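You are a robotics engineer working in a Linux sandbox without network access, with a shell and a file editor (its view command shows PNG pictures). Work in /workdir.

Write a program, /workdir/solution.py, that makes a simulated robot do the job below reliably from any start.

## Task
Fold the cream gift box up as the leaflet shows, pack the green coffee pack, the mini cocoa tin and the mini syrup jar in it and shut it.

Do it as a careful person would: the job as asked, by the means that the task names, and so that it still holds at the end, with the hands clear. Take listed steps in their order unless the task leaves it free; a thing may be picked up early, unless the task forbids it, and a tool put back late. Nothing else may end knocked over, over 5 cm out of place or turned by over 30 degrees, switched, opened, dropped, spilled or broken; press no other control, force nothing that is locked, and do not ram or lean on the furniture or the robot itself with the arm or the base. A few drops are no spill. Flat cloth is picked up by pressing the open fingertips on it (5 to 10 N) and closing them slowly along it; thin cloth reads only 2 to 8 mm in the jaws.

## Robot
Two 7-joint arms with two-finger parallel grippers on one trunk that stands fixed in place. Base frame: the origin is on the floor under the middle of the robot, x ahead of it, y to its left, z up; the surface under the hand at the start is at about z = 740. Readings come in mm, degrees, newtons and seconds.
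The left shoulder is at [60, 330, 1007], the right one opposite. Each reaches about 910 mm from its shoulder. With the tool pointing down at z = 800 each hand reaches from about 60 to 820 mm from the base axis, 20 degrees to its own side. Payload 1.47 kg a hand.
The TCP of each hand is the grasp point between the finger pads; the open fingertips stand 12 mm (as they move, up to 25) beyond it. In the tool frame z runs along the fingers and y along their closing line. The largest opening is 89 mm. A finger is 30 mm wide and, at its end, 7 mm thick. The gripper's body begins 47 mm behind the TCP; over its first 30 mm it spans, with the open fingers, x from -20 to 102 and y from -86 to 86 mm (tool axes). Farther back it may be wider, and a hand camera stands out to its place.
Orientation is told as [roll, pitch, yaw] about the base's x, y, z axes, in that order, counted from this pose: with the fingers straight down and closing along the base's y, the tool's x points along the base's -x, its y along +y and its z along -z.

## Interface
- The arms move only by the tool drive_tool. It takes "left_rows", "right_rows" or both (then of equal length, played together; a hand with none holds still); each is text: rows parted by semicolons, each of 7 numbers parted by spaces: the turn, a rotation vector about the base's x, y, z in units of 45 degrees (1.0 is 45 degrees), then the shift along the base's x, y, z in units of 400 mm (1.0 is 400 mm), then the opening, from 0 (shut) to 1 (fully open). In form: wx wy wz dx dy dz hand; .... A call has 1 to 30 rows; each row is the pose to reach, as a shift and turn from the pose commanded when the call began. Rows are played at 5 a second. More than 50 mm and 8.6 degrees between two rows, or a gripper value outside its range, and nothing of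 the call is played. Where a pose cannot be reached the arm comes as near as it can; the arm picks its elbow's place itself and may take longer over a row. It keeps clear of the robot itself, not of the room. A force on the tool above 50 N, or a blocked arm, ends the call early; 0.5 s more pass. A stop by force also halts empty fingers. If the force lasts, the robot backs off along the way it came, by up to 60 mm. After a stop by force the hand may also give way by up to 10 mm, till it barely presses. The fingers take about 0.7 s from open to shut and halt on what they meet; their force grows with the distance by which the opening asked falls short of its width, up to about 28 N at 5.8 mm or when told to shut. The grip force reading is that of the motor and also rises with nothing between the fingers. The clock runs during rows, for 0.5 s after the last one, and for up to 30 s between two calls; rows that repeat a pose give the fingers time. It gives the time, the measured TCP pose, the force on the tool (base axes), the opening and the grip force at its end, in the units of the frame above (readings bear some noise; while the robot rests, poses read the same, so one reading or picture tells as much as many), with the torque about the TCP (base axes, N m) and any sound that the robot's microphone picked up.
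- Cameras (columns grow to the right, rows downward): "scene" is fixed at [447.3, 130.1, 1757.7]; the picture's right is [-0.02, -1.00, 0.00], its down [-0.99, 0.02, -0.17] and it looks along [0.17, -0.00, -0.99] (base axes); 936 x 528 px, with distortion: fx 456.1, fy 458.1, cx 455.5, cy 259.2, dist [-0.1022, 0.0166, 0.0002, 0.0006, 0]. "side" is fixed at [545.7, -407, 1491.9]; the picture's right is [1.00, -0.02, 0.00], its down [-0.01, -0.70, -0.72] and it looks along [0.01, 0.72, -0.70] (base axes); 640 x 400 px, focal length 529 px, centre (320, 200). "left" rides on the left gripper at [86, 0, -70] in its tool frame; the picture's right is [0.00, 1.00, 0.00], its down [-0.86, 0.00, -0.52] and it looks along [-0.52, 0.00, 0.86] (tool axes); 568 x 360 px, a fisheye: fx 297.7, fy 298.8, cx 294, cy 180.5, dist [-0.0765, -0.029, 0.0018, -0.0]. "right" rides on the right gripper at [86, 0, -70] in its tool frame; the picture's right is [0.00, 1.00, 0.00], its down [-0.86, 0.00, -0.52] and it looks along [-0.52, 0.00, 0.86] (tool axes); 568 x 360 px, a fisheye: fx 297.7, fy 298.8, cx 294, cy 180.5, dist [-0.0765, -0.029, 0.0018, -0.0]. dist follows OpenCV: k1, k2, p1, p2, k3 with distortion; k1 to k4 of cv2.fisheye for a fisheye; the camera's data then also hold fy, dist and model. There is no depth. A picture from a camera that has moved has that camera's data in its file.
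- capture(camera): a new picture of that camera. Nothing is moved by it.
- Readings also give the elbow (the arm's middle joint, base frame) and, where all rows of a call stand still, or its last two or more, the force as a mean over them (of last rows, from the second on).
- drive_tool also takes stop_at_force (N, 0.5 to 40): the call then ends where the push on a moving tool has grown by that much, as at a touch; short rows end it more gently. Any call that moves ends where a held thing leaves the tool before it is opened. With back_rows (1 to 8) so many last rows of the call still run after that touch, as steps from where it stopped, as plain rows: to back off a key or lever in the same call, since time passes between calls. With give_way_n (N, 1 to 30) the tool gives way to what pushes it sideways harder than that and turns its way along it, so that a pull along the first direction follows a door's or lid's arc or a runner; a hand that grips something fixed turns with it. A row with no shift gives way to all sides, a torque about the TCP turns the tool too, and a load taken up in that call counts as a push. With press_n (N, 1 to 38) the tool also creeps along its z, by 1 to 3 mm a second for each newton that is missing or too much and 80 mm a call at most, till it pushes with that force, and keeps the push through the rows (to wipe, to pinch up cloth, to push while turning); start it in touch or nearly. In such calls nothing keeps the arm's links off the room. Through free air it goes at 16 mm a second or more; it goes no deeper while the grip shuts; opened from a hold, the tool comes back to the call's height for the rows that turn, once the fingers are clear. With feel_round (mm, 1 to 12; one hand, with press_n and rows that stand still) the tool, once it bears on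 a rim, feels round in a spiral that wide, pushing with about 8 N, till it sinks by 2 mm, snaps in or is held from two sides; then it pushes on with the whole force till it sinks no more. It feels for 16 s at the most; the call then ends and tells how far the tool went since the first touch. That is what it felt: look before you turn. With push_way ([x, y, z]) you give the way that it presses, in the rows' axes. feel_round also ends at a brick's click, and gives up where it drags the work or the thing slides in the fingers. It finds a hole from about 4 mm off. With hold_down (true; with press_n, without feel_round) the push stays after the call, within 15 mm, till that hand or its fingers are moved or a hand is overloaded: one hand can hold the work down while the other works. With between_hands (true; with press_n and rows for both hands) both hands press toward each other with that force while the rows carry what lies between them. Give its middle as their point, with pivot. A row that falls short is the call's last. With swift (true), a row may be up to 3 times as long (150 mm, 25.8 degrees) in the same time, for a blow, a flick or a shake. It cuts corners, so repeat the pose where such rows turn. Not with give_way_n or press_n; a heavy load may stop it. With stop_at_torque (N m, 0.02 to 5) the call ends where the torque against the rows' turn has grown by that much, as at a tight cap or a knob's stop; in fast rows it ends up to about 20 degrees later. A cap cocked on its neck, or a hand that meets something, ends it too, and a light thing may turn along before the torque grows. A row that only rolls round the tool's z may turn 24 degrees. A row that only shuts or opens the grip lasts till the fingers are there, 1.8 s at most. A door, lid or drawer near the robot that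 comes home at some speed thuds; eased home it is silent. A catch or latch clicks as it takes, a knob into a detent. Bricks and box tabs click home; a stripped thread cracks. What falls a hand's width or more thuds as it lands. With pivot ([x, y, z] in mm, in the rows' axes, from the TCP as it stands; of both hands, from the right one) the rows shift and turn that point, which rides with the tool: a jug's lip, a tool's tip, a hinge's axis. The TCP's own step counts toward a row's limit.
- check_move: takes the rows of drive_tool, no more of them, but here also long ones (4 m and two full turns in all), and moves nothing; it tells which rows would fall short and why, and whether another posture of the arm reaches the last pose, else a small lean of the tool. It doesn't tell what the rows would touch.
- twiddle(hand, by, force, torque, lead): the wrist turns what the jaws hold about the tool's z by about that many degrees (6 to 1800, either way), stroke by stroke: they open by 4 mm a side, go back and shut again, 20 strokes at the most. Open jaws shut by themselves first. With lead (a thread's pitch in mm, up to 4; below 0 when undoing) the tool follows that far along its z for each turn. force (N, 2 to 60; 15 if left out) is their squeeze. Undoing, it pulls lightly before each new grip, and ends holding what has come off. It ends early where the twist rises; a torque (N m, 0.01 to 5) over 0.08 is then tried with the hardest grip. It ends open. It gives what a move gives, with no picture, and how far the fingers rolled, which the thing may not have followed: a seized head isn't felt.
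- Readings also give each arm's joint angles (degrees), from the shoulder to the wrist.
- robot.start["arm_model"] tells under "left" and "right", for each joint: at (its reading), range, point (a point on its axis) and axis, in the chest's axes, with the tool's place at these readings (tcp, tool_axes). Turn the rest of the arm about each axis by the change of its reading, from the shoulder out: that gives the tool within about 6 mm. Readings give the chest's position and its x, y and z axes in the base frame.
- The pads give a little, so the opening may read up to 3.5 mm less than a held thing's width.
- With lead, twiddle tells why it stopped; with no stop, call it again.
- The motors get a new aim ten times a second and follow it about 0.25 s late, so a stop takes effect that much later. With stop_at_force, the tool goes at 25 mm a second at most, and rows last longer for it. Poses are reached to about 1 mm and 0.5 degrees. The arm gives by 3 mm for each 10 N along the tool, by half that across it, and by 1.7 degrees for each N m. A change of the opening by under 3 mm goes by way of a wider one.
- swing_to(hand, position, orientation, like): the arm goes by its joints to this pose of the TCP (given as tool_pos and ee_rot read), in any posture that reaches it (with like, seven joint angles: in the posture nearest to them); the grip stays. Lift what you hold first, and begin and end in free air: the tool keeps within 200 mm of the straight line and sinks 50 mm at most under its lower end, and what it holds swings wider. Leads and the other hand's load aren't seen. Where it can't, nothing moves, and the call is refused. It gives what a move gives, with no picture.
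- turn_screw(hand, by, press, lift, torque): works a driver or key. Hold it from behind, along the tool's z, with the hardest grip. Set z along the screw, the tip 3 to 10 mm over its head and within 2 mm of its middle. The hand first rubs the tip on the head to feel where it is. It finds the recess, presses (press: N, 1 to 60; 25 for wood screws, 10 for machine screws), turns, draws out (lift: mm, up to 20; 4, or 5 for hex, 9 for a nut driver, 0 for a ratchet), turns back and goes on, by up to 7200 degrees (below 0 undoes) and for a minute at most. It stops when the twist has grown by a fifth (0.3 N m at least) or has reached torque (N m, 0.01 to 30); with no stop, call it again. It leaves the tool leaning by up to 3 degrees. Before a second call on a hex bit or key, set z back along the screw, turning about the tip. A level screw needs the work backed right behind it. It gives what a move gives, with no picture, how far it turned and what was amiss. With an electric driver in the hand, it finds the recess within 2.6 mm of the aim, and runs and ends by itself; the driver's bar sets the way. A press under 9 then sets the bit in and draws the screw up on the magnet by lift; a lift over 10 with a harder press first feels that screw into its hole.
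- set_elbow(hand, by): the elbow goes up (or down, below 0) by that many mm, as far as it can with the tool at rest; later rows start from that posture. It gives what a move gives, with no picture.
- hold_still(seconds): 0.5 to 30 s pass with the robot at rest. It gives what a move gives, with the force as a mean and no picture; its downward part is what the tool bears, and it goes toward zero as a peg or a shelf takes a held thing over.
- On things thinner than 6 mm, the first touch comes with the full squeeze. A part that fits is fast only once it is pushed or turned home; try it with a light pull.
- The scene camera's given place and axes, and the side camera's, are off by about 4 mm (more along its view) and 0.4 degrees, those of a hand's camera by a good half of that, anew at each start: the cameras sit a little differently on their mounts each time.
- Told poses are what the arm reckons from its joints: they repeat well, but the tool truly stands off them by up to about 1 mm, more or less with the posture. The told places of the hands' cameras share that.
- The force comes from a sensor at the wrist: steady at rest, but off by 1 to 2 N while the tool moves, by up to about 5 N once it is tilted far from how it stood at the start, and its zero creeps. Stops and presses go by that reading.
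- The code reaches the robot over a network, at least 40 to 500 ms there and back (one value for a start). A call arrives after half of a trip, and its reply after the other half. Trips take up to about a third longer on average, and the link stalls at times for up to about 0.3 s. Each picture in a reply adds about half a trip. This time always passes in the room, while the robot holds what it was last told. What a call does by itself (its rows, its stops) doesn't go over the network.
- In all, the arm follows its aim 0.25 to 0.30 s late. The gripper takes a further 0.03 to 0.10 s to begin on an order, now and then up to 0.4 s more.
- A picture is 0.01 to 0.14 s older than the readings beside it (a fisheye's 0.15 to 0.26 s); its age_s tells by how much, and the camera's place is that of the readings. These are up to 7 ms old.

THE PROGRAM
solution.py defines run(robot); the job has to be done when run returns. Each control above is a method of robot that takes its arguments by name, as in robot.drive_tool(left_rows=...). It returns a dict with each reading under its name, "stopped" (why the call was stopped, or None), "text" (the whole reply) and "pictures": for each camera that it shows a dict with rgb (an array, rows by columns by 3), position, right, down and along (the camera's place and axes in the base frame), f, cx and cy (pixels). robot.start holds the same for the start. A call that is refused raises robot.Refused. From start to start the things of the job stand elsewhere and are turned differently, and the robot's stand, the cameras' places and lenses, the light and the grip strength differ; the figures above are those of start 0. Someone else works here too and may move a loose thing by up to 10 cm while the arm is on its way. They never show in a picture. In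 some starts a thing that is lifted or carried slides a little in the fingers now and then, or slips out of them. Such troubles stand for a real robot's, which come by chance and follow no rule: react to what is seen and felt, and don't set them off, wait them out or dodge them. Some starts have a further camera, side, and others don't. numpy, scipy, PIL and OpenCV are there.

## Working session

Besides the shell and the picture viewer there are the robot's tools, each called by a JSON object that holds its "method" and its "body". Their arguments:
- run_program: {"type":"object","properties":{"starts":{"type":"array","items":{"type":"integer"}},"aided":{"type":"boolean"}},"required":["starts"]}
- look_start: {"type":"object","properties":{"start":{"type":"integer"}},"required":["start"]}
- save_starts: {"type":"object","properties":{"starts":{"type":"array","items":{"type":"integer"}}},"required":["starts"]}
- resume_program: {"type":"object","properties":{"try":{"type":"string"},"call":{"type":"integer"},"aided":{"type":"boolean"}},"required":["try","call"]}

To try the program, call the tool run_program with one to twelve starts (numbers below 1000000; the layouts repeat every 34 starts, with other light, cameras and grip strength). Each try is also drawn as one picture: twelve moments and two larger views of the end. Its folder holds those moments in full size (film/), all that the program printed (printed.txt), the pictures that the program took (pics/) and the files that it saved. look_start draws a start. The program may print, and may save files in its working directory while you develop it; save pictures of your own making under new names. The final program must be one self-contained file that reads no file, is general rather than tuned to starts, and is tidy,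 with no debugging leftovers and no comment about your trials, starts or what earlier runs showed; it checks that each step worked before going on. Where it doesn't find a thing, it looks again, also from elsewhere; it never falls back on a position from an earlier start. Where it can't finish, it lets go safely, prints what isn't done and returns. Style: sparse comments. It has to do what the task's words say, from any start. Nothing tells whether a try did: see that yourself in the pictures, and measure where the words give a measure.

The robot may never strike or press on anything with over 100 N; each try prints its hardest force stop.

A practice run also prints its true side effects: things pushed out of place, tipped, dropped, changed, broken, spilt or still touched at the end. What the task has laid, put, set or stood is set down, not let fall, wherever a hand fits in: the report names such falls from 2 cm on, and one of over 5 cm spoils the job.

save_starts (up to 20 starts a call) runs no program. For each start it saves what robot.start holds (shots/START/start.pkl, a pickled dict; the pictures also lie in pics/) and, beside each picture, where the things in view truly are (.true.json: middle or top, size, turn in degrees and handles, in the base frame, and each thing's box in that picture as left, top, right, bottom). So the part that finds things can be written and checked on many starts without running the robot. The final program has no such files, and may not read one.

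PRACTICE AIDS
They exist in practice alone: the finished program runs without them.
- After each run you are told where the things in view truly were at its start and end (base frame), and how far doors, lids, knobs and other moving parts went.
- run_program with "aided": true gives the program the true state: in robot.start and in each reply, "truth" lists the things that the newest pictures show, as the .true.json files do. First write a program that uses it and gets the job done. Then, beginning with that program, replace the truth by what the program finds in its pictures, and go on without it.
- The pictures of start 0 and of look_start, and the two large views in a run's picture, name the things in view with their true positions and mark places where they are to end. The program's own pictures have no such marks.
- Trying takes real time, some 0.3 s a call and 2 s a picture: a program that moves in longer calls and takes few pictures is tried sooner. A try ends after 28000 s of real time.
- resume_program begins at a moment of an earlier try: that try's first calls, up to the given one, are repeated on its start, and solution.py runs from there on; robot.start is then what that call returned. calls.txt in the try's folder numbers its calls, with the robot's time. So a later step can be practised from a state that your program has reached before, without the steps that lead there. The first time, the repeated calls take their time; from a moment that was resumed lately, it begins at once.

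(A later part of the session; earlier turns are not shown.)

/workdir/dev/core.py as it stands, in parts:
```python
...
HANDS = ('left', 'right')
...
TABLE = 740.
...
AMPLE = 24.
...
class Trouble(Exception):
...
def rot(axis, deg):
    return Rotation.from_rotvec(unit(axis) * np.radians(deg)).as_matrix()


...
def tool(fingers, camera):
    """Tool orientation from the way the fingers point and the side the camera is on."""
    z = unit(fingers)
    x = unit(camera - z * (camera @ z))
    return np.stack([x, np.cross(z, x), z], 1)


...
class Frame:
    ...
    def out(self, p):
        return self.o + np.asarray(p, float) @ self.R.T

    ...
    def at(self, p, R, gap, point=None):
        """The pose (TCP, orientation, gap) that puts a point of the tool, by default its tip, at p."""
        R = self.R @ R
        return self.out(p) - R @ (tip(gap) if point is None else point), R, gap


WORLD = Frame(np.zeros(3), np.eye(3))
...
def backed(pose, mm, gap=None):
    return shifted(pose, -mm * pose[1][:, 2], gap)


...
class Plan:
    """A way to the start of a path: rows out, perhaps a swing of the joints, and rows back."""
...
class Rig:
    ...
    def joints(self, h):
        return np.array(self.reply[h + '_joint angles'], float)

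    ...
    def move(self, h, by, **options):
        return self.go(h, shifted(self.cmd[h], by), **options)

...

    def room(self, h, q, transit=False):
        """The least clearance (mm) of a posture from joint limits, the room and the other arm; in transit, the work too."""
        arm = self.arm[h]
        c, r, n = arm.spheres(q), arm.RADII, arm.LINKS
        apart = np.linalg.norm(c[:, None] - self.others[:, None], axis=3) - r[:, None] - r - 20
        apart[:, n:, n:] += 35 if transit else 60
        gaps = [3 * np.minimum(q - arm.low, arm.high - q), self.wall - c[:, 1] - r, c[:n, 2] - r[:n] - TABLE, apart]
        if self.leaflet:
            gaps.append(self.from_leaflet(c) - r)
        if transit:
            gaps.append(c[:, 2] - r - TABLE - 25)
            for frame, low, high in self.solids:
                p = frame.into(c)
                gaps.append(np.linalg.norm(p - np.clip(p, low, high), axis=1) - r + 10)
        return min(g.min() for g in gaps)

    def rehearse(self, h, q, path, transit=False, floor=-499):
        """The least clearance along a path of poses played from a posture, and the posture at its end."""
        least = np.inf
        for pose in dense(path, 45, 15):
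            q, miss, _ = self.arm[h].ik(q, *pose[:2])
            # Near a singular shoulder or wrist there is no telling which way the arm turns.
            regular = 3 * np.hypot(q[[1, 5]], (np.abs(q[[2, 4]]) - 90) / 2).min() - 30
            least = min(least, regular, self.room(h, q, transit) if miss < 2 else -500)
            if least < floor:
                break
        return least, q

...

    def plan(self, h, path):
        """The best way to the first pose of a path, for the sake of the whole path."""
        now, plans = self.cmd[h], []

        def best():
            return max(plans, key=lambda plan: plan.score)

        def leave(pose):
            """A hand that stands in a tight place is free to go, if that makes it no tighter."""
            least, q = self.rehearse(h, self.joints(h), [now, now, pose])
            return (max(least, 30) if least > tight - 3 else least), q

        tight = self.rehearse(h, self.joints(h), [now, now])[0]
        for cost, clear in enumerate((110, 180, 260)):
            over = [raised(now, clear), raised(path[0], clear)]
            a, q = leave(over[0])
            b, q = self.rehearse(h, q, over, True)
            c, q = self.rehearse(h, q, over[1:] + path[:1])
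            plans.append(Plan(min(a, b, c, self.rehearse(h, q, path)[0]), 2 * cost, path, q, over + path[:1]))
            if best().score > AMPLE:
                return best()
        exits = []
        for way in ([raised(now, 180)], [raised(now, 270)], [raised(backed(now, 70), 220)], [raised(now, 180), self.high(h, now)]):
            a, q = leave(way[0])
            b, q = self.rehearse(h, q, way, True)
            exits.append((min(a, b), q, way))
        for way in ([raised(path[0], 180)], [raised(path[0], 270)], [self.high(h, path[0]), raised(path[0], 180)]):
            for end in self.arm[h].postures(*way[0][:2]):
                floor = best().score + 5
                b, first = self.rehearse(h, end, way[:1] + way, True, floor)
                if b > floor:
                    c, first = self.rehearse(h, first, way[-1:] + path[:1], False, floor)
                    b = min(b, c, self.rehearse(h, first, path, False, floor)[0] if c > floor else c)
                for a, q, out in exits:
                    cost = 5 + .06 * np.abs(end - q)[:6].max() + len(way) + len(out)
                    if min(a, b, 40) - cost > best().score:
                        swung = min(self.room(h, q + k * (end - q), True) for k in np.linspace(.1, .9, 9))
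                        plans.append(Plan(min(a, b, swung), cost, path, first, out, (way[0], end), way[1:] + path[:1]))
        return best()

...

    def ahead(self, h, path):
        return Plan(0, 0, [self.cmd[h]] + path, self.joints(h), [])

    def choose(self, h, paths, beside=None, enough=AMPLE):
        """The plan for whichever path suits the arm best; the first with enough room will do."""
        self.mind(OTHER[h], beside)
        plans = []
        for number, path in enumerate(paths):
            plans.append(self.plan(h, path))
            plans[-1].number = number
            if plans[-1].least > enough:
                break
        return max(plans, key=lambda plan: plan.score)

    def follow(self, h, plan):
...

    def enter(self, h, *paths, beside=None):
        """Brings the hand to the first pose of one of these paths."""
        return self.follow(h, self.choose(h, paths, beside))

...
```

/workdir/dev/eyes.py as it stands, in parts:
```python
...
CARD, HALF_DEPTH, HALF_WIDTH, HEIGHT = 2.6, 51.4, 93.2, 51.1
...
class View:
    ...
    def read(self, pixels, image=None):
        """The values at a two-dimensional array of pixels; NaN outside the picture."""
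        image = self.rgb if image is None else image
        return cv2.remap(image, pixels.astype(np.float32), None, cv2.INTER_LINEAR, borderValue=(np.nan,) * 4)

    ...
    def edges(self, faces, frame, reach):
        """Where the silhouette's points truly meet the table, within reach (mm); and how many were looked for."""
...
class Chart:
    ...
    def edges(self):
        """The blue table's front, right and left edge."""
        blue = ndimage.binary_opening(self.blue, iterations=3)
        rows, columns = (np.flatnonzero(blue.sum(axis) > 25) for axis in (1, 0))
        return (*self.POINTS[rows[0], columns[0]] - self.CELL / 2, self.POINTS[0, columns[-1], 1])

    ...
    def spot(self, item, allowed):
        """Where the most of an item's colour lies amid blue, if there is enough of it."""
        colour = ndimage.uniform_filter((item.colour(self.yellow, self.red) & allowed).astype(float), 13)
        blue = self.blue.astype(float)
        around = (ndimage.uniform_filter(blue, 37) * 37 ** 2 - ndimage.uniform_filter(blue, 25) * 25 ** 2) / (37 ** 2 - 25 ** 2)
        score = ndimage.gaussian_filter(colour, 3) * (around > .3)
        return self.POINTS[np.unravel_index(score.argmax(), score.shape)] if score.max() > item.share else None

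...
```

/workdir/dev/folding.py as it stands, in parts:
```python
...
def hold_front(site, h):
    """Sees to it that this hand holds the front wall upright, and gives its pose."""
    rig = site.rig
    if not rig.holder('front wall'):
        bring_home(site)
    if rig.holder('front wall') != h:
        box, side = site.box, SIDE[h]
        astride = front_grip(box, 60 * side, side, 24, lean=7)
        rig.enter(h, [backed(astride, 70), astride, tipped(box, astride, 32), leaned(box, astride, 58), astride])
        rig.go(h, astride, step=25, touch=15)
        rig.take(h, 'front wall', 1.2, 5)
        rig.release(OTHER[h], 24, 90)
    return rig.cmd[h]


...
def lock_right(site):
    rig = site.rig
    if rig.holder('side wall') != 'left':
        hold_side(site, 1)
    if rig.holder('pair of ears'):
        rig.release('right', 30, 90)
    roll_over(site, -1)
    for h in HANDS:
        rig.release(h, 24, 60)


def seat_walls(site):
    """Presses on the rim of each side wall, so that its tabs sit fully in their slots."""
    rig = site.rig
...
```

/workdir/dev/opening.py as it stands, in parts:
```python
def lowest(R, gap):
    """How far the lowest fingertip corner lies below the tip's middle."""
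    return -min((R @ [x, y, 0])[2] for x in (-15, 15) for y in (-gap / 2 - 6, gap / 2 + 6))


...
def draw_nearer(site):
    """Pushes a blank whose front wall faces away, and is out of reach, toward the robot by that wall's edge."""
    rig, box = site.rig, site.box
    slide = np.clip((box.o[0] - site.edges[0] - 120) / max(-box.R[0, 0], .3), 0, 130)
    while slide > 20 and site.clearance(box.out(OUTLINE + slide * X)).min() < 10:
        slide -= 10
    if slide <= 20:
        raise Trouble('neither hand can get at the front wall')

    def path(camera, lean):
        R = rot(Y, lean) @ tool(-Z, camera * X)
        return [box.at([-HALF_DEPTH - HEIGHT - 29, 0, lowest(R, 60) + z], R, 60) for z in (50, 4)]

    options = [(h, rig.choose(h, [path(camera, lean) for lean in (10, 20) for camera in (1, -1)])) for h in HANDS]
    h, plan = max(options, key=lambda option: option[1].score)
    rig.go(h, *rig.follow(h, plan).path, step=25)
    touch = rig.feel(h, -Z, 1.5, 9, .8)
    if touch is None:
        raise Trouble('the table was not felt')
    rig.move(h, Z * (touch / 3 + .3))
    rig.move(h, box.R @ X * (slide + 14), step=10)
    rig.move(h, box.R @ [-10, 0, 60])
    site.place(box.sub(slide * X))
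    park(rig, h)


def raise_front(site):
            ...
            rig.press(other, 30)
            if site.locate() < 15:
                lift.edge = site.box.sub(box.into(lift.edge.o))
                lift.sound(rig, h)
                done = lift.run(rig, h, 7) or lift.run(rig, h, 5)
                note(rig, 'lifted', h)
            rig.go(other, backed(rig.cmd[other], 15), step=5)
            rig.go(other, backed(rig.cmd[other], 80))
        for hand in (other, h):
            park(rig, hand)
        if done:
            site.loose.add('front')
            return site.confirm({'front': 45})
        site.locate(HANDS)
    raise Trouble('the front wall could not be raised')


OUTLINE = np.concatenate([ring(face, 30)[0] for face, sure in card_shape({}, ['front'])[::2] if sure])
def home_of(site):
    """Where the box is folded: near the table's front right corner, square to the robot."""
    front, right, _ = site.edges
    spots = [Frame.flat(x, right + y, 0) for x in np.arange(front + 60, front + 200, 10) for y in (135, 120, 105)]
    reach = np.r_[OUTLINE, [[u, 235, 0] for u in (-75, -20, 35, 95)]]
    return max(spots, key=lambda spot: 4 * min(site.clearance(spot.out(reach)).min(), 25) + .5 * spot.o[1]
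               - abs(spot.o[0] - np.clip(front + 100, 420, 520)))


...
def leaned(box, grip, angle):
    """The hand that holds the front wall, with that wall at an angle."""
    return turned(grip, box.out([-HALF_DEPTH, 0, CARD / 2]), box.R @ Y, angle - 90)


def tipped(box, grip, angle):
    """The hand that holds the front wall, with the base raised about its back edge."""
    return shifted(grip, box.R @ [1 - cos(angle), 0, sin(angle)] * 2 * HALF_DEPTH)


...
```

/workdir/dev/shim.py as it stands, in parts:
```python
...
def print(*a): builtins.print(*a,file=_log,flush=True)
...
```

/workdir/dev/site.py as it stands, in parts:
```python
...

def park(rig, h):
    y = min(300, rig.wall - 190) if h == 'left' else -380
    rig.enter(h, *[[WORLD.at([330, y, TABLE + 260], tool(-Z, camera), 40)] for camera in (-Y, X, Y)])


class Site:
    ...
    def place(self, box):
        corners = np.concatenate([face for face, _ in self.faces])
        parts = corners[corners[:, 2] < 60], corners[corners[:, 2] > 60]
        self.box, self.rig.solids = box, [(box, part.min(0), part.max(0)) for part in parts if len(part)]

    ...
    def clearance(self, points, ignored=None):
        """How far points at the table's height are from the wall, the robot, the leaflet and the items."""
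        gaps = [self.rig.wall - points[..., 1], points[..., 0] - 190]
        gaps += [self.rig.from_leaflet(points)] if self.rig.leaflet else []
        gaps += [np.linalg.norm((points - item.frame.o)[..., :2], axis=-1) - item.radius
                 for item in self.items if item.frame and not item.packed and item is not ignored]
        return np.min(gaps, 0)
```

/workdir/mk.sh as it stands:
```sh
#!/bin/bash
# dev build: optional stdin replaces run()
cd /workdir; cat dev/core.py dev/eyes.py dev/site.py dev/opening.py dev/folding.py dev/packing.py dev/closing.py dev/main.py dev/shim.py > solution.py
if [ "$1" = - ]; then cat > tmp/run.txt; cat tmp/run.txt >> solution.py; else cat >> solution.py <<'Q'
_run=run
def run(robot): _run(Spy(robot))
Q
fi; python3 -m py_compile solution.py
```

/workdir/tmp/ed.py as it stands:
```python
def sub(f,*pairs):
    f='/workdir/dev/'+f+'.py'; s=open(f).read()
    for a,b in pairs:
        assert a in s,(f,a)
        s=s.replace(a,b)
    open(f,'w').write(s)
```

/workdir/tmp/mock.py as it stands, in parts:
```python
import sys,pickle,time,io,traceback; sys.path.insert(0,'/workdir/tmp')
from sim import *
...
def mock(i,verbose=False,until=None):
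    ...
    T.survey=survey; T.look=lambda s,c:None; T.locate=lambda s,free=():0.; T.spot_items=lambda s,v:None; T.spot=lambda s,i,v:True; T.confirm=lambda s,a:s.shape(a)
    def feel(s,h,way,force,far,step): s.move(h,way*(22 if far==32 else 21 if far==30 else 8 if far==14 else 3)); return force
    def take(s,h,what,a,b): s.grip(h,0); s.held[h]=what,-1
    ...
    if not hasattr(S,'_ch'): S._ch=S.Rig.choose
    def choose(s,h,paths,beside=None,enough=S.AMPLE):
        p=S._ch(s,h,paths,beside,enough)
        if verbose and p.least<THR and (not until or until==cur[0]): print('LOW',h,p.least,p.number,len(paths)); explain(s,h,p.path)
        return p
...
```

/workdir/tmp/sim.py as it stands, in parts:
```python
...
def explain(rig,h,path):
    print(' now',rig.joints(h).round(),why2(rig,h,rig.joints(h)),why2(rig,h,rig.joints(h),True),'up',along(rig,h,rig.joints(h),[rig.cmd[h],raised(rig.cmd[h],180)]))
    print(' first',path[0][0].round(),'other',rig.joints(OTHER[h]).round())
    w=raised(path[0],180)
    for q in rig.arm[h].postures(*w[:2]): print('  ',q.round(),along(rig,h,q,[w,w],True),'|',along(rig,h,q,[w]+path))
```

```bash
cd /workdir; export OMP_NUM_THREADS=1 OPENBLAS_NUM_THREADS=1; THR=9 timeout 100 python3 tmp/mock.py v 8 'pack the cocoa tin' 2>&1 | head -16;  python3 tmp/mock.py v 5 'turn in the right ears' | head -18; python3 tmp/mock.py v 2 'raise the back wall' | tail -18; python3 tmp/mock.py v 19 'raise the front wall' | tail -18
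```

```text
== pack the cocoa tin  t287
LOW left -26.161153702354085 7 8
 now [   6.    1.   31.  138.  -21.   30. -126.] (np.float64(16.218346773361787), 'apart(10, 10)') (np.float64(16.218346773361787), 'apart(10, 10)') up 14 apart(10, 10) @0/2
 first [516. 349. 881.] other [ 134.  -15.  -97.  129.  -28.   45. -125.]
   [   1.  -11.   -1.  145.  -30.   26. -125.] 86 wall3 @0/1 | -26 apart(10, 11) @16/18
   [  20.  -11.  -20.  144.  -37.   28. -120.] 67 wall3 @0/1 | -26 apart(10, 11) @16/18
   [  39.  -13.  -38.  143.  -43.   31. -115.] 45 wall3 @0/1 | -26 apart(10, 11) @16/18
   [  57.  -18.  -55.  142.  -52.   36. -110.] 12 wall3 @0/1 | -26 apart(10, 11) @16/18
   [  72.  -28.  -67.  141.  -63.   45. -103.] -37 wall3 @0/1 | -26 apart(10, 11) @16/18
   [ 82. -44. -72. 140. -75.  60. -97.] -104 wall4 @0/1 | -101 wall4 @3/18
   [ -18.  -12.   18.  145.  -23.   25. -130.] 83 sing @0/1 | -26 apart(10, 11) @16/18
   [ -35.  -14.   36.  146.  -13.   23. -137.] 61 sing @0/1 | -26 apart(10, 11) @16/18
   [ -50.  -18.   52.  146.    0.   23. -147.] 48 sing @0/1 | -26 apart(10, 11) @16/18
   [ -61.  -24.   64.  146.   17.   24. -160.] 46 lim7 @0/1 | -26 apart(10, 11) @16/18
   [ -70.  -33.   73.  144.   36.   28. -173.] 6 lim7 @0/1 | -26 apart(10, 11) @16/18
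plan 2 least 30 swing left t287
== turn in the right ears  t145
LOW left -14.0 0 1
 now [  35.  -10.  -25.  151.   48.   43. -118.] (np.float64(10.751736894159137), 'wall3') (np.float64(10.751736894159137), 'wall3') up -12 wall3 @1/2
 first [371.  36. 850.] other [-58. -60.  95. 139.  73.  65.  78.]
   [ 47.  -8.  -6. 135.   6.  48. 128.] -9 solid1 @0/1 | -175 lim7 @8/12
   [ 67.  -9. -25. 135.   2.  48. 131.] -9 solid1 @0/1 | -200 lim7 @8/12
   [ 87. -11. -44. 135.  -3.  48. 135.] -9 solid1 @0/1 | 8 apart(10, 9) @7/12
   [104. -16. -61. 135. -12.  49. 142.] -9 solid1 @0/1 | -9 sing @1/12
   [117. -27. -72. 134. -27.  53. 152.] -25 wall3 @0/1 | -163 lim7 @8/12
   [126. -42. -76. 132. -42.  61. 164.] -52 wall3 @0/1 | -154 lim7 @8/12
   [ 28.  -8.  13. 135.   9.  49. 125.] -9 solid1 @0/1 | -171 lim7 @8/12
   [  8.  -9.  32. 135.  14.  49. 122.] -9 solid1 @0/1 | -167 lim7 @8/12
   [-11. -12.  51. 134.  19.  51. 117.] -9 solid1 @0/1 | -165 lim7 @8/12
   [-28. -20.  66. 134.  30.  54. 110.] -9 solid1 @0/1 | -14 sing @1/12
   [-40. -33.  74. 132.  43.  62.  99.] -9 solid1 @0/1 | 1 apart(6, 5) @7/12
plan 0 least -14 swing left t145
 5 home [423. -35.] t145 cpu3 low {'turn in the left ears': 5, 'turn in the right ears': -14} ['FAIL turn in the right ears: the left arm has no room for its next move']
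plan 0 least 64 swing right t102
plan 0 least 35 left t116
LOW left -500 0 1
 now [ -2.  35.  32.  76. -18.  74.  31.] (np.float64(60.18096274836324), 'wall3') (np.float64(60.18096274836324), 'wall3') up 60 wall3 @0/1
 first [624.  52. 823.] other [ 54.  21. -24. 128.  15.  35. 109.]
   [10. 45.  7. 65. 28. 85. 15.] 81 wall3 @0/1 | -500 reach @13/35
   [ 22.  45. -13.  63.  41.  89.  10.] 106 wall0 @0/1 | -500 reach @13/35
   [ 33.  49. -34.  62.  55.  96.   5.] 112 solid0 @0/1 | -500 reach @13/35
   [ 41.  56. -53.  61.  69. 104.   2.] 112 solid0 @0/1 | -500 reach @13/35
   [ 46.  64. -72.  61.  85. 113.   0.] 112 solid0 @0/1 | -500 reach @13/35
   [ 47.  74. -89.  61. 102. 122.   1.] 112 solid0 @0/1 | -500 reach @13/35
   [-1. 47. 27. 65. 14. 81. 22.] 54 wall3 @0/1 | -500 reach @13/35
   [-11.  53.  46.  66.  -1.  80.  29.] 19 wall4 @0/1 | -500 reach @13/35
   [-18.  61.  64.  65. -17.  82.  38.] -10 wall4 @0/1 | -500 reach @13/35
   [-22.  72.  81.  64. -34.  87.  45.] -22 wall4 @0/1 | -500 reach @13/35
   [-21.  82.  97.  63. -52.  94.  52.] -11 wall4 @0/1 | -500 reach @13/35
plan 0 least -500 left t119
 2 home [523. -37.] t119 cpu7 low {'raise the back wall': -500} ['FAIL raise the back wall: the left arm has no room for its next move']
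level 0.9 right t32
lifted right t37
LOW left -12.45135701978856 2 3
 now [-12.  29.   5. 101.  35.  65.  55.] (np.float64(95.65804816946206), 'wall8') (np.float64(61.7996945546239), 'low') up 90 wall8 @1/2
 first [ 330.  300. 1024.] other [ 54.  38.   6.  88. -23.  50.  80.]
   [  3. -42.   3. 143.   2.  79.  94.] -6 apart(12, 10) @0/1 | -6 apart(12, 10) @0/1
   [ 22. -43. -11. 143.  -8.  80. 105.] -6 apart(12, 10) @0/1 | -6 apart(12, 10) @0/1
   [ 41. -47. -25. 142. -18.  82. 116.] -6 apart(12, 10) @0/1 | -6 apart(12, 10) @0/1
   [ 59. -55. -35. 141. -28.  88. 128.] -58 wall4 @0/1 | -58 wall4 @0/1
   [ 76. -66. -41. 139. -37.  98. 140.] -107 wall4 @0/1 | -107 wall4 @0/1
   [ 91. -79. -43. 137. -45. 110. 152.] -123 wall4 @0/1 | -123 wall4 @0/1
   [-17. -44.  17. 143.  12.  80.  84.] -6 apart(12, 10) @0/1 | -6 apart(12, 10) @0/1
   [-35. -49.  29. 142.  22.  84.  72.] -6 apart(12, 10) @0/1 | -6 apart(12, 10) @0/1
   [-53. -59.  38. 140.  32.  92.  60.] -6 apart(12, 10) @0/1 | -6 apart(12, 10) @0/1
   [-69. -71.  43. 139.  41. 102.  48.] -6 apart(12, 10) @0/1 | -6 apart(12, 10) @0/1
   [-85. -84.  42. 137.  48. 115.  36.] -6 apart(12, 10) @0/1 | -6 apart(12, 10) @0/1
plan 2 least -12 left t39
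19 home [580. 211.] t39 cpu1 low {'raise the front wall': -12} ['FAIL raise the front wall: the left arm has no room for its next move']
```

```bash
cd /workdir; python3 - <<'P'
import sys; sys.path.insert(0,'/workdir/tmp')
from ed import sub
sub('core',
("    def room(self, h, q, transit=False):","    def room(self, h, q, transit=False, alone=False):"),
("""        apart = np.linalg.norm(c[:, None] - self.others[:, None], axis=3) - r[:, None] - r - 20
        apart[:, n:, n:] += 35 if transit else 60
        gaps = [3 * np.minimum(q - arm.low, arm.high - q), self.wall - c[:, 1] - r, c[:n, 2] - r[:n] - TABLE, apart]
""","""        gaps = [3 * np.minimum(q - arm.low, arm.high - q), self.wall - c[:, 1] - r, c[:n, 2] - r[:n] - TABLE]
        if not alone:
            gaps.append(np.linalg.norm(c[:, None] - self.others[:, None], axis=3) - r[:, None] - r - 20)
            gaps[-1][:, n:, n:] += 35 if transit else 60
"""),
("transit=False, floor=-499):","transit=False, floor=-499, alone=False):"),
("self.room(h, q, transit) if miss","self.room(h, q, transit, alone) if miss"),
('''    def plan(self, h, path):
        """The best way to the first pose of a path, for the sake of the whole path."""
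''','''    def plan(self, h, path, later):
        """The best way to the first pose of a path, for the sake of the whole path and of later poses."""
'''),
('''        tight = self.rehearse(h, self.joints(h), [now, now])[0]
''','''        def course(q, floor=-499):
            least, q = self.rehearse(h, q, path, False, floor)
            return min(least, self.rehearse(h, q, [path[-1], *later], False, floor, True)[0])

        tight = self.rehearse(h, self.joints(h), [now, now])[0]
'''),
("min(a, b, c, self.rehearse(h, q, path)[0])","min(a, b, c, course(q))"),
("self.rehearse(h, first, path, False, floor)[0] if c > floor","course(first, floor) if c > floor"),
("def choose(self, h, paths, beside=None, enough=AMPLE):","def choose(self, h, paths, beside=None, enough=AMPLE, later=()):"),
("self.plan(h, path))","self.plan(h, path, later))"),
("def enter(self, h, *paths, beside=None):","def enter(self, h, *paths, **options):"),
("self.choose(h, paths, beside))","self.choose(h, paths, **options))"),
('''    def ahead(self, h, path):
        return Plan(0, 0, [self.cmd[h]] + path, self.joints(h), [])

''',''))
sub('folding',("[backed(astride, 70), astride, tipped(box, astride, 32), leaned(box, astride, 58), astride]","[backed(astride, 70), astride], later=[tipped(box, astride, 32), leaned(box, astride, 58), astride]"),
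)
sub('site',('''def park(rig, h):
    y = min(300, rig.wall - 190) if h == 'left' else -380
    rig.enter(h, *[[WORLD.at([330, y, TABLE + 260], tool(-Z, camera), 40)] for camera in (-Y, X, Y)])
''','''def park(rig, *hands):
    """Takes hands out of the way, as far as there is room; one may have to wait for the other."""
    waiting = list(hands)
    for h in hands * len(hands):
        if h in waiting:
            y = min(300, rig.wall - 190) if h == 'left' else -380
            plan = rig.choose(h, [[WORLD.at([330, y, TABLE + 260], tool(-Z, camera), 40)] for camera in (-Y, X, Y)])
            if plan.least > 5:
                rig.follow(h, plan)
                waiting.remove(h)
'''),("corners[:, 2] < 60], corners[corners[:, 2] > 60]","corners[:, 2] < 75], corners[corners[:, 2] > 75]"))
sub('opening',("        for hand in (other, h):\n            park(rig, hand)\n","        park(rig, other, h)\n"),
("""    slide = np.clip((box.o[0] - site.edges[0] - 120) / max(-box.R[0, 0], .3), 0, 130)
    while slide > 20 and site.clearance(box.out(OUTLINE + slide * X)).min() < 10:
        slide -= 10
    if slide <= 20:
        raise Trouble('neither hand can get at the front wall')

    def path(camera, lean):
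        R = rot(Y, lean) @ tool(-Z, camera * X)
        return [box.at([-HALF_DEPTH - HEIGHT - 29, 0, lowest(R, 60) + z], R, 60) for z in (50, 4)]
""","""
    def free(shift):
        return site.clearance(box.out(OUTLINE + shift)).min() > 10 and box.out(shift + 55 * X)[0] > site.edges[0] + 60

    shifts = [shift for a in (0, -16, 16) for shift in itertools.takewhile(free, np.outer(range(30, 161, 10), rot(Z, a) @ X))]
    if not shifts:
        raise Trouble('neither hand can get at the front wall')
    shift = min(shifts, key=lambda shift: box.out(shift)[0] + abs(shift[1]))

    def path(camera, lean):
        R = rot(Y, lean) @ tool(-Z, camera * X)
        return [box.at([-HALF_DEPTH - HEIGHT - 29, -155 * shift[1] / shift[0], lowest(R, 46) + z], R, 46) for z in (50, 4)]
"""),
("""    rig.move(h, box.R @ X * (slide + 14), step=10)
""","""    rig.move(h, box.R @ (shift + 14 * X), step=10)
"""),("box.sub(slide * X)","box.sub(shift)"),
("np.arange(front + 60, front + 200, 10)","np.arange(front + 55, front + 200, 10)"),
("abs(spot.o[0] - np.clip(front + 100, 420, 520))","abs(spot.o[0] - 470)"))
sub('main',("""    for h in HANDS:
        try:
            park(rig, h)
        except (Trouble, rig.robot.Refused) as trouble:
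            print('While moving away:', trouble)
""","""    try:
        park(rig, *HANDS)
    except (Trouble, rig.robot.Refused) as trouble:
        print('While moving away:', trouble)
"""))
s=open('/workdir/tmp/mock.py').read()
s=s.replace("8 if far==14","-8 if far==14").replace("def choose(s,h,paths,beside=None,enough=S.AMPLE):","def choose(s,h,paths,*a,**k):").replace("S._ch(s,h,paths,beside,enough)","S._ch(s,h,paths,*a,**k)").replace("explain(s,h,p.path)","explain(s,h,p.path+list(k.get('later',[])))")
open('/workdir/tmp/mock.py','w').write(s)
P
./mk.sh; export OMP_NUM_THREADS=1 OPENBLAS_NUM_THREADS=1; time python3 tmp/mock.py all
```

```text
 0 home [467. -39.] t470 cpu9 low {'lock the left wall': 11, 'seat the side walls': 9, 'pack the coffee pack': 3} []
 1 home [478.  18.] t450 cpu6 low {'seat the side walls': 11} []
 2 home [478. -37.] t528 cpu14 low {'seat the side walls': 11, 'pack the coffee pack': 6} ['relay coffee pack']
 3 home [474.  15.] t479 cpu7 low {} []
 4 home [465.  63.] t451 cpu7 low {'turn in the right ears': 8} []
 5 home [448. -35.] t485 cpu7 low {} []
 6 home [325.  18.] t487 cpu14 low {'lock the left wall': 11, 'pack the cocoa tin': 9} []
 7 home [478.  13.] t467 cpu8 low {} ['relay coffee pack']
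 8 home [475.  17.] t449 cpu6 low {} []
 9 home [519.  18.] t452 cpu6 low {} []
10 home [472.  19.] t451 cpu6 low {} []
11 home [463. -38.] t498 cpu8 low {'raise the back wall': 6, 'lock the left wall': 8, 'seat the side walls': 5} ['relay coffee pack']
12 home [493. 134.] t34 cpu6 low {'raise the front wall': 9} ['FAIL raise the front wall: neither hand can get at the front wall']
13 home [594.  99.] t41 cpu12 low {'raise the back wall': -116} ['FAIL raise the back wall: the left arm has no room for its next move']
14 home [466.  68.] t168 cpu3 low {'turn in the right ears': -4} ['FAIL turn in the right ears: the left arm has no room for its next move']
15 home [476. -37.] t472 cpu9 low {'seat the side walls': 10, 'pack the coffee pack': 5} []
16 home [466.  67.] t458 cpu7 low {} []
17 home [475. -32.] t464 cpu11 low {'pack the coffee pack': 7} []
18 home [463. -36.] t493 cpu7 low {} []
19 home [476.  65.] t451 cpu7 low {'turn in the right ears': 11} []
20 home [466. 116.] t414 cpu7 low {'lock the right wall': 6, 'fold the left wing': -30} ['FAIL fold the left wing: the right arm has no room for its next move']
21 home [475.  11.] t469 cpu7 low {} []
22 home [445. -42.] t495 cpu8 low {'turn in the right ears': 10, 'lock the left wall': 5, 'seat the side walls': 2} ['relay coffee pack']
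23 home [465. -33.] t453 cpu6 low {} []
24 home [472. -33.] t489 cpu8 low {} ['relay coffee pack']
25 home [475. -33.] t477 cpu8 low {} ['relay coffee pack']
26 home [466. -40.] t503 cpu9 low {'lock the left wall': 10, 'seat the side walls': 8} ['relay coffee pack']
27 home [467.  14.] t451 cpu6 low {} []
28 home [525.  13.] t475 cpu11 low {} ['relay coffee pack']
29 home [473.  62.] t476 cpu11 low {} ['relay cocoa tin']
30 home [474.  63.] t450 cpu6 low {'turn in the right ears': 8} []
31 home [344.  14.] t393 cpu13 low {} ['relay coffee pack', 'relay coffee pack', 'relay coffee pack', 'relay coffee pack', 'relay coffee pack', 'relay coffee pack', 'FAIL pack the coffee pack: the coffee pack could not be taken']
32 home [471.  15.] t445 cpu6 low {} []
33 home [466.  18.] t478 cpu8 low {} []
real	2m20.911s
user	4m31.809s
sys	0m0.176s
```

{"method": "run_program", "body": {"starts": [1,8], "aided": true}}

```text
start 1: the program ran to its end; ended at 138 s after 73 calls; force stops 0; side effects: none; picture: runs/045_start1/film.png
truly, at the start (base frame, mm): cream gift box middle [570.0, 143.0, 741.0], turned -116.0 degrees; green coffee pack middle [759.0, 431.0, 756.0], turned 97.0 degrees; cream gift box inside top [574.0, 141.0, 743.0], turned -116.0 degrees; mini cocoa tin middle [601.0, 444.0, 758.0], turned -62.0 degrees; mini syrup jar middle [676.0, 416.0, 760.0], turned 114.0 degrees; cream gift box right front ear middle [454.0, 74.0, 741.0], turned to -0.0 degrees (shut 90.0, open 0.0); cream gift box right wall top middle [506.0, 10.0, 741.0], turned to -0.0 degrees (shut 90.0, open 0.0); cream gift box right outer wall middle [519.0, 36.0, 741.0], turned to -0.0 degrees (shut 90.0, open 0.0); cream gift box right inner wall middle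 [494.0, -16.0, 741.0], turned to 0.0 degrees (shut 90.0, open 0.0); cream gift box right back ear middle [590.0, 9.0, 741.0], turned to 0.0 degrees (shut 90.0, open 0.0); cream gift box front wall middle [501.0, 176.0, 741.0], turned to 0.0 degrees (shut 90.0, open 0.0); cream gift box back wall middle [640.0, 110.0, 741.0], turned to -0.0 degrees (shut 90.0, open 0.0); cream gift box right lid wing middle [665.0, -14.0, 741.0], turned to 0.0 degrees (shut 90.0, open 0.0); cream gift box lid middle [708.0, 77.0, 741.0], turned to -0.0 degrees (shut 90.0, open 0.0); cream gift box left front ear middle [550.0, 277.0, 741.0], turned to -0.0 degrees (shut 90.0, open 0.0); cream gift box left outer wall middle [622.0, 250.0, 741.0], turned to -0.0 degrees (shut 90.0, open 0.0)
truly, at the end (base frame, mm): cream gift box middle [551.0, 116.0, 742.0], turned -115.0 degrees; green coffee pack middle [759.0, 431.0, 756.0], turned 97.0 degrees; cream gift box inside top [554.0, 114.0, 743.0], turned -115.0 degrees; mini cocoa tin middle [601.0, 444.0, 758.0], turned -62.0 degrees; mini syrup jar middle [676.0, 416.0, 760.0], turned 114.0 degrees; cream gift box left front ear middle [530.0, 250.0, 742.0], turned to 0.0 degrees (shut 90.0, open 0.0); cream gift box front wall middle [481.0, 148.0, 742.0], turned to 0.2 degrees (shut 90.0, open 0.0); cream gift box right front ear middle [435.0, 47.0, 742.0], turned to 0.0 degrees (shut 90.0, open 0.0); cream gift box left outer wall middle [601.0, 224.0, 742.0], turned to 0.1 degrees (shut 90.0, open 0.0); cream gift box left wall top middle [614.0, 250.0, 742.0], turned to 0.0 degrees (shut 90.0, open 0.0); cream gift box left inner wall middle [626.0, 275.0, 742.0], turned to 0.0 degrees (shut 90.0, open 0.0); cream gift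 box right outer wall middle [500.0, 8.0, 742.0], turned to 0.2 degrees (shut 90.0, open 0.0)
truly, parts that move: cream gift box right front ear turns from 90 (shut) to 0 (open) degrees: -0 at the start, -0 to -0 on the way, 0 at the end; cream gift box right wall top turns from 90 (shut) to 0 (open) degrees: -0 at the start, -0 to -0 on the way, -0 at the end; cream gift box right outer wall turns from 90 (shut) to 0 (open) degrees: -0 at the start, -0 to 0.2 on the way, 0.2 at the end; cream gift box right inner wall turns from 90 (shut) to 0 (open) degrees: 0 at the start, 0 to 0 on the way, -0 at the end; cream gift box right back ear turns from 90 (shut) to 0 (open) degrees: 0 at the start, 0 to 0.2 on the way, 0.2 at the end; cream gift box front wall turns from 90 (shut) to 0 (open) degrees: 0 at the start, 0 to 0.2 on the way, 0.2 at the end; cream gift box back wall turns from 90 (shut) to 0 (open) degrees: -0 at the start, -0 to -0 on the way, 0 at the end; cream gift box right lid wing turns from 90 (shut) to 0 (open) degrees: 0 at the start, 0 to 0 on the way, 0 at the end

start 8: the program ran to its end; ended at 231 s after 146 calls; force stops 0; side effects: none; picture: runs/045_start8/film.png
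truly, at the start (base frame, mm): cream gift box middle [552.0, 104.0, 741.0], turned -81.0 degrees; green coffee pack middle [606.0, 448.0, 756.0], turned 88.0 degrees; cream gift box inside top [556.0, 105.0, 743.0], turned -81.0 degrees; mini cocoa tin middle [523.0, 353.0, 758.0], turned -46.0 degrees; mini syrup jar middle [669.0, 302.0, 760.0], turned 159.0 degrees; cream gift box right front ear middle [494.0, -18.0, 741.0], turned to -0.0 degrees (shut 90.0, open 0.0); cream gift box right wall top middle [574.0, -42.0, 741.0], turned to -0.0 degrees (shut 90.0, open 0.0); cream gift box right outer wall middle [570.0, -14.0, 741.0], turned to -0.0 degrees (shut 90.0, open 0.0); cream gift box right inner wall middle [578.0, -70.0, 741.0], turned to 0.0 degrees (shut 90.0, open 0.0); cream gift box front wall middle [476.0, 93.0, 741.0], turned to 0.0 degrees (shut 90.0, open 0.0); cream gift box right back ear middle [643.0, 4.0, 741.0], turned to 0.0 degrees (shut 90.0, open 0.0); cream gift box back wall middle [628.0, 115.0, 741.0], turned to -0.0 degrees (shut 90.0, open 0.0); cream gift box left inner wall middle [526.0, 278.0, 741.0], turned to 0.0 degrees (shut 90.0, open 0.0); cream gift box left front ear middle [461.0, 204.0, 741.0], turned to -0.0 degrees (shut 90.0, open 0.0); cream gift box left wall top middle [530.0, 250.0, 741.0], turned to -0.0 degrees (shut 90.0, open 0.0); cream gift box left outer wall middle [534.0, 222.0, 741.0], turned to -0.0 degrees (shut 90.0, open 0.0)
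truly, at the end (base frame, mm): cream gift box middle [544.0, 119.0, 742.0], turned -79.0 degrees; green coffee pack middle [606.0, 448.0, 756.0], turned 88.0 degrees; cream gift box inside top [548.0, 120.0, 743.0], turned -79.0 degrees; mini cocoa tin middle [523.0, 353.0, 758.0], turned -46.0 degrees; mini syrup jar middle [669.0, 302.0, 760.0], turned 159.0 degrees; cream gift box left front ear middle [455.0, 216.0, 757.0], turned to 0.0 degrees (shut 90.0, open 0.0); cream gift box left inner wall middle [511.0, 292.0, 742.0], turned to -0.0 degrees (shut 90.0, open 0.0); cream gift box left wall top middle [517.0, 265.0, 742.0], turned to -0.0 degrees (shut 90.0, open 0.0); cream gift box left outer wall middle [522.0, 236.0, 742.0], turned to 0.3 degrees (shut 90.0, open 0.0); cream gift box front wall middle [475.0, 106.0, 758.0], turned to 39.9 degrees (shut 90.0, open 0.0); cream gift box left back ear middle [598.0, 244.0, 742.0], turned to 0.0 degrees (shut 90.0, open 0.0); cream gift box right front ear middle [497.0, -4.0, 757.0], turned to 0.0 degrees (shut 90.0, open 0.0); cream gift box back wall middle [620.0, 134.0, 742.0], turned to 0.0 degrees (shut 90.0, open 0.0); cream gift box left lid wing middle [676.0, 247.0, 742.0], turned to 0.0 degrees (shut 90.0, open 0.0)
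truly, parts that move: cream gift box right front ear turns from 90 (shut) to 0 (open) degrees: -0 at the start, -0 to -0 on the way, 0 at the end; cream gift box right wall top turns from 90 (shut) to 0 (open) degrees: -0 at the start, -0 to -0 on the way, 0 at the end; cream gift box right outer wall turns from 90 (shut) to 0 (open) degrees: -0 at the start, -0 to 0.2 on the way, 0 at the end; cream gift box right inner wall turns from 90 (shut) to 0 (open) degrees: 0 at the start, 0 to 0 on the way, 0 at the end; cream gift box front wall turns from 90 (shut) to 0 (open) degrees: 0 at the start, 0 to 40.7 on the way, 39.9 at the end; cream gift box right back ear turns from 90 (shut) to 0 (open) degrees: 0 at the start, 0 to 0.2 on the way, 0.2 at the end; cream gift box back wall turns from 90 (shut) to 0 (open) degrees: -0 at the start, -0 to 0.3 on the way, 0 at the end; cream gift box left inner wall turns from 90 (shut) to 0 (open) degrees: 0 at the start, 0 to 0 on the way, -0 at the end
```

```bash
cd /workdir; for s in 1 8; do echo "== $s"; cut -c1-200 runs/045_start$s/log.txt | grep -v swing\ [lr] | head -70; cat runs/045_start$s/printed.txt | tail -3; done
```

```text
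== 1
== find the box c0 t0  box[570, 143, 741] -26 t0
plan 0 least 57 swing R c0 t0 F[0. 0. 0.] gap88.9  box[570, 143, 741] -26 t0
spot coffee pack [761.1 426.8] 8 0.73 c4 t9  box[570, 143, 741] -26 t0
spot cocoa tin [605.6 439. ] -1 1.00 c4 t9  box[570, 143, 741] -26 t0
spot syrup jar [687.9 415.6] 7 0.70 c4 t9  box[570, 143, 741] -26 t0
plan 0 least 30 swing L c4 t9 F[ 0.1 -0.1 -0.1] gap88.9  box[570, 143, 741] -26 t0
plan 0 least 58 L c8 t20 F[ 0.1 -0.1 -0.1] gap88.9  box[570, 143, 741] -26 t0
survey [96.5 95.8 99.3] [-1.8  0.2 -8.7 -0.2 -0.   0.1] [ 1.5  1.2 -0.8 -0.2  0.  -0.1] c10 t25  box[570, 143, 741] -26 t0
spot coffee pack [759. 430.] 8 0.74 c10 t25  box[570, 143, 741] -26 t0
spot cocoa tin [601.5 442.6] -6 1.00 c10 t25  box[570, 143, 741] -26 t0
spot syrup jar [684.4 418.7] 7 0.74 c10 t25  box[570, 143, 741] -26 t0
spot coffee pack [759.3 430.9] 10 0.77 c10 t25  box[570, 143, 741] -26 t0
spot cocoa tin [601.6 444.1] -15 1.00 c10 t25  box[570, 143, 741] -26 t0
spot syrup jar [678.3 416.3] 21 0.68 c10 t25  box[570, 143, 741] -26 t0
spot coffee pack [759.8 428.9] 8 0.86 c10 t25  box[570, 143, 741] -26 t0
spot cocoa tin [603.  441.3] 0 1.00 c10 t25  box[570, 143, 741] -26 t0
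spot syrup jar [678.1 414.7] 32 0.88 c10 t25  box[570, 143, 741] -26 t0
== raise the front wall c10 t25  box[570, 143, 741] -26 t0
plan 0 least 88 swing L c10 t25 F[ 0.  -0.1 -0.1] gap88.9  box[570, 143, 741] -26 t0
plan 0 least 42 R c13 t34 F[-0.1  0.2  0. ] gap40.3  box[570, 143, 741] -26 t0
locate [571.2 142.4] -25.6 share 0.69/0.69 c16 t38  box[570, 143, 741] -26 t0
Trouble in the step "raise the front wall": a move was stopped: the hand fell short
While letting go: a move was stopped: the hand fell short
plan 0 least 101 swing L c27 t51 F[ 0.1 -0.2  0. ] gap25.6  box[562, 132, 741] -25 t0
plan 0 least 37 R c30 t60 F[ 0.   0.2 -0.3] gap0.0  box[562, 132, 741] -25 t0
== raise the front wall c31 t63  box[562, 132, 741] -25 t0
plan 0 least 88 swing L c31 t63 F[ 0.  -0.1  0. ] gap39.6  box[562, 132, 741] -25 t0
plan 0 least 46 R c34 t72 F[ 0.1  0.2 -0.2] gap39.6  box[562, 132, 741] -25 t0
locate [563.2 132.1] -25.5 share 0.68/0.68 c37 t76  box[562, 132, 741] -25 t0
Trouble in the step "raise the front wall": a move was stopped: the hand fell short
While letting go: a move was stopped: the hand fell short
plan 0 least 101 swing L c48 t89 F[ 0.1 -0.2 -0.1] gap25.6  box[557, 125, 742] -25 t0
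plan 0 least 40 R c51 t97 F[-0.1  0.3  0. ] gap0.0  box[557, 125, 742] -25 t0
== raise the front wall c52 t100  box[557, 125, 742] -25 t0
plan 0 least 82 swing L c52 t100 F[0. 0. 0.] gap39.6  box[557, 125, 742] -25 t0
plan 0 least 44 R c55 t109 F[0.  0.2 0.1] gap40.0  box[557, 125, 742] -25 t0
locate [557.7 124.8] -25.5 share 0.66/0.66 c58 t112  box[557, 125, 742] -25 t0
Trouble in the step "raise the front wall": a move was stopped: the hand fell short
While letting go: a move was stopped: the hand fell short
plan 0 least 99 swing L c69 t126 F[-0.1 -0.2 -0.1] gap25.6  box[551, 116, 742] -25 t0
plan 0 least 39 R c72 t134 F[0.  0.2 0. ] gap0.0  box[551, 116, 742] -25 t0
Not done: raise the front wall, raise the back wall, turn in the left ears, turn in the right ears, lock the left wall, lock the right wall, seat the side walls, pack the coffee pack, pack the cocoa t
== 8
== find the box c0 t0  box[552, 104, 741] 9 t0
plan 0 least 82 swing R c0 t0 F[0. 0. 0.] gap88.9  box[552, 104, 741] 9 t0
spot coffee pack [598.2 455.4] -1 0.92 c4 t8  box[552, 104, 741] 9 t0
spot cocoa tin [516.4 359.1] -2 0.90 c4 t8  box[552, 104, 741] 9 t0
spot syrup jar [663.6 309.6] -9 0.69 c4 t8  box[552, 104, 741] 9 t0
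plan 0 least 55 swing L c4 t8 F[0.  0.1 0.2] gap88.9  box[552, 104, 741] 9 t0
plan 0 least 50 L c8 t18 F[-0.4  0.4  0.1] gap88.9  box[552, 104, 741] 9 t0
survey [95.7 94.  98.3] [ 0.3 -2.3  6.   0.2  0.2  0. ] [-0.3  0.5 -1.3 -0.1 -0.  -0.2] c10 t24  box[552, 104, 741] 9 t0
spot coffee pack [602.7 448.7] -1 0.92 c10 t24  box[552, 104, 741] 9 t0
spot cocoa tin [521.3 353. ] -0 0.91 c10 t24  box[552, 104, 741] 9 t0
spot syrup jar [667.2 303.6] -1 0.61 c10 t24  box[552, 104, 741] 9 t0
spot coffee pack [602.8 449.4] -5 0.96 c10 t24  box[552, 104, 741] 9 t0
spot cocoa tin [521.  352.6] -9 1.00 c10 t24  box[552, 104, 741] 9 t0
spot syrup jar [667.8 303.3] -55 0.69 c10 t24  box[552, 104, 741] 9 t0
spot coffee pack [603.3 449.7] -1 1.00 c10 t24  box[552, 104, 741] 9 t0
spot cocoa tin [521.6 352.8] -3 1.00 c10 t24  box[552, 104, 741] 9 t0
spot syrup jar [668.2 302.2] 11 0.50 c10 t24  box[552, 104, 741] 9 t0
== raise the front wall c10 t24  box[552, 104, 741] 9 t0
plan 0 least 58 swing R c10 t24 F[-0.2  0.1 -0.1] gap39.9  box[552, 104, 741] 9 t0
plan 0 least 47 L c13 t33 F[ 0.1 -0.1  0.2] gap88.9  box[552, 104, 741] 9 t0
locate [550.9 104.7] 8.7 share 0.67/0.66 c16 t37  box[552, 104, 741] 9 t0
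locate [551.1 104.9] 8.8 share 0.60/0.60 c26 t45  box[552, 104, 741] 8 t0
level 0.4 R c32 t52 F[-1.  -0.7  2.8] gap25.5  box[552, 104, 741] 8 t0
edge at 6.5 R c39 t60 F[-9.4 -1.9  3. ] gap25.5  box[552, 104, 741] 9 t0
lifted R c41 t67 F[-0.4  0.3 -0.4] gap25.5 F=37 box[557, 105, 741] 11 t0
plan 0 least 56 swing L c43 t70 F[ 0.  -0.2  0.6] gap0.0 F=37 box[551, 109, 742] 11 t0
plan 0 least 76 swing R c46 t76 F[-0.4  0.2 -0.3] gap25.5 F=37 box[551, 109, 742] 11 t0
confirm 479 -> 454 c51 t86 F=37 box[551, 109, 742] 11 t0
Trouble in the step "raise the front wall": the card is not bent: front
plan 0 least 52 L c51 t86 F[0.4 0.1 0.1] gap39.9 F=37 box[551, 109, 742] 11 t0
plan 0 least 117 R c52 t88 F[ 0.   0.1 -0.2] gap39.5 F=37 box[551, 109, 742] 11 t0
== raise the front wall c53 t89 F=37 box[551, 109, 742] 11 t0
plan 0 least 51 swing R c53 t89 F[ 0.   0.1 -0.1] gap39.5 F=37 box[551, 109, 742] 11 t0
plan 0 least 36 swing L c56 t99 F[0.4 0.1 0.4] gap39.9 F=37 box[551, 109, 742] 11 t0
locate [550.4 110.3] 10.9 share 0.51/0.52 c61 t106 F=37 box[551, 109, 742] 11 t0
locate [550.8 110.5] 10.9 share 0.47/0.47 c71 t115 F=37 box[551, 109, 741] 11 t0
level -0.7 R c78 t122 F[ 0.5 -0.2  3.6] gap25.5  box[551, 109, 741] 11 t0
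edge at 8.0 R c86 t130 F[-10.   -3.4   5.7] gap25.5 F=14 box[552, 109, 741] 11 t0
lifted R c88 t137 F[-0.6  0.1 -0.2] gap25.5 F=41 box[552, 109, 741] 11 t0
plan 0 least 56 swing L c90 t140 F[-0.4 -0.1  0.3] gap0.0 F=40 box[548, 114, 742] 11 t0
plan 0 least 77 swing R c93 t146 F[-0.1  0.2 -0.5] gap25.5 F=40 box[548, 114, 742] 11 t0
confirm 582 -> 539 c98 t157 F=40 box[548, 114, 742] 11 t0
Trouble in the step "raise the front wall": the card is not bent: front
plan 0 least 52 L c98 t157 F[0.1 0.  0.1] gap39.9 F=40 box[548, 114, 742] 11 t0
plan 0 least 117 R c99 t158 F[ 0.3  0.1 -0.2] gap39.5 F=40 box[548, 114, 742] 11 t0
== raise the front wall c100 t160 F=40 box[548, 114, 742] 11 t0
plan 0 least 45 swing R c100 t160 F[ 0.3  0.2 -0.3] gap39.5 F=40 box[548, 114, 742] 11 t0
plan 0 least 37 swing L c103 t170 F[ 0.1 -0.6  0. ] gap39.9 F=40 box[548, 114, 742] 11 t0
locate [547.3 115.4] 10.9 share 0.50/0.50 c108 t176 F=40 box[548, 114, 742] 11 t0
locate [547.5 115.5] 11.0 share 0.48/0.47 c118 t185 F=40 box[548, 114, 741] 11 t0
level -0.0 R c124 t192 F[-0.1 -0.2  3.4] gap26.2  box[548, 114, 741] 11 t0
edge at 8.0 R c132 t200 F[-8.9 -3.5  5.5] gap26.2 F=15 box[548, 114, 741] 11 t0
lifted R c134 t208 F[-0.3  0.2 -0.3] gap26.2 F=40 box[549, 114, 741] 11 t0
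plan 0 least 71 swing L c136 t210 F[ 0.  -0.2  0.2] gap0.0 F=40 box[544, 119, 742] 11 t0
plan 0 least 72 swing R c139 t217 F[-0.5  0.1 -0.2] gap26.2 F=40 box[544, 119, 742] 11 t0
confirm 607 -> 550 c144 t228 F=40 box[544, 119, 742] 11 t0
Trouble in the step "raise the front wall": the card is not bent: front
plan 0 least 115 L c144 t228 F[ 0.   0.3 -0.1] gap39.9 F=40 box[544, 119, 742] 11 t0
plan 0 least 117 R c145 t229 F[ 0.1  0.2 -0.1] gap40.3 F=40 box[544, 119, 742] 11 t0
Not done: raise the front wall, raise the back wall, turn in the left ears, turn in the right ears, lock the left wall, lock the right wall, seat the side walls, pack the coffee pack, pack the cocoa t
```

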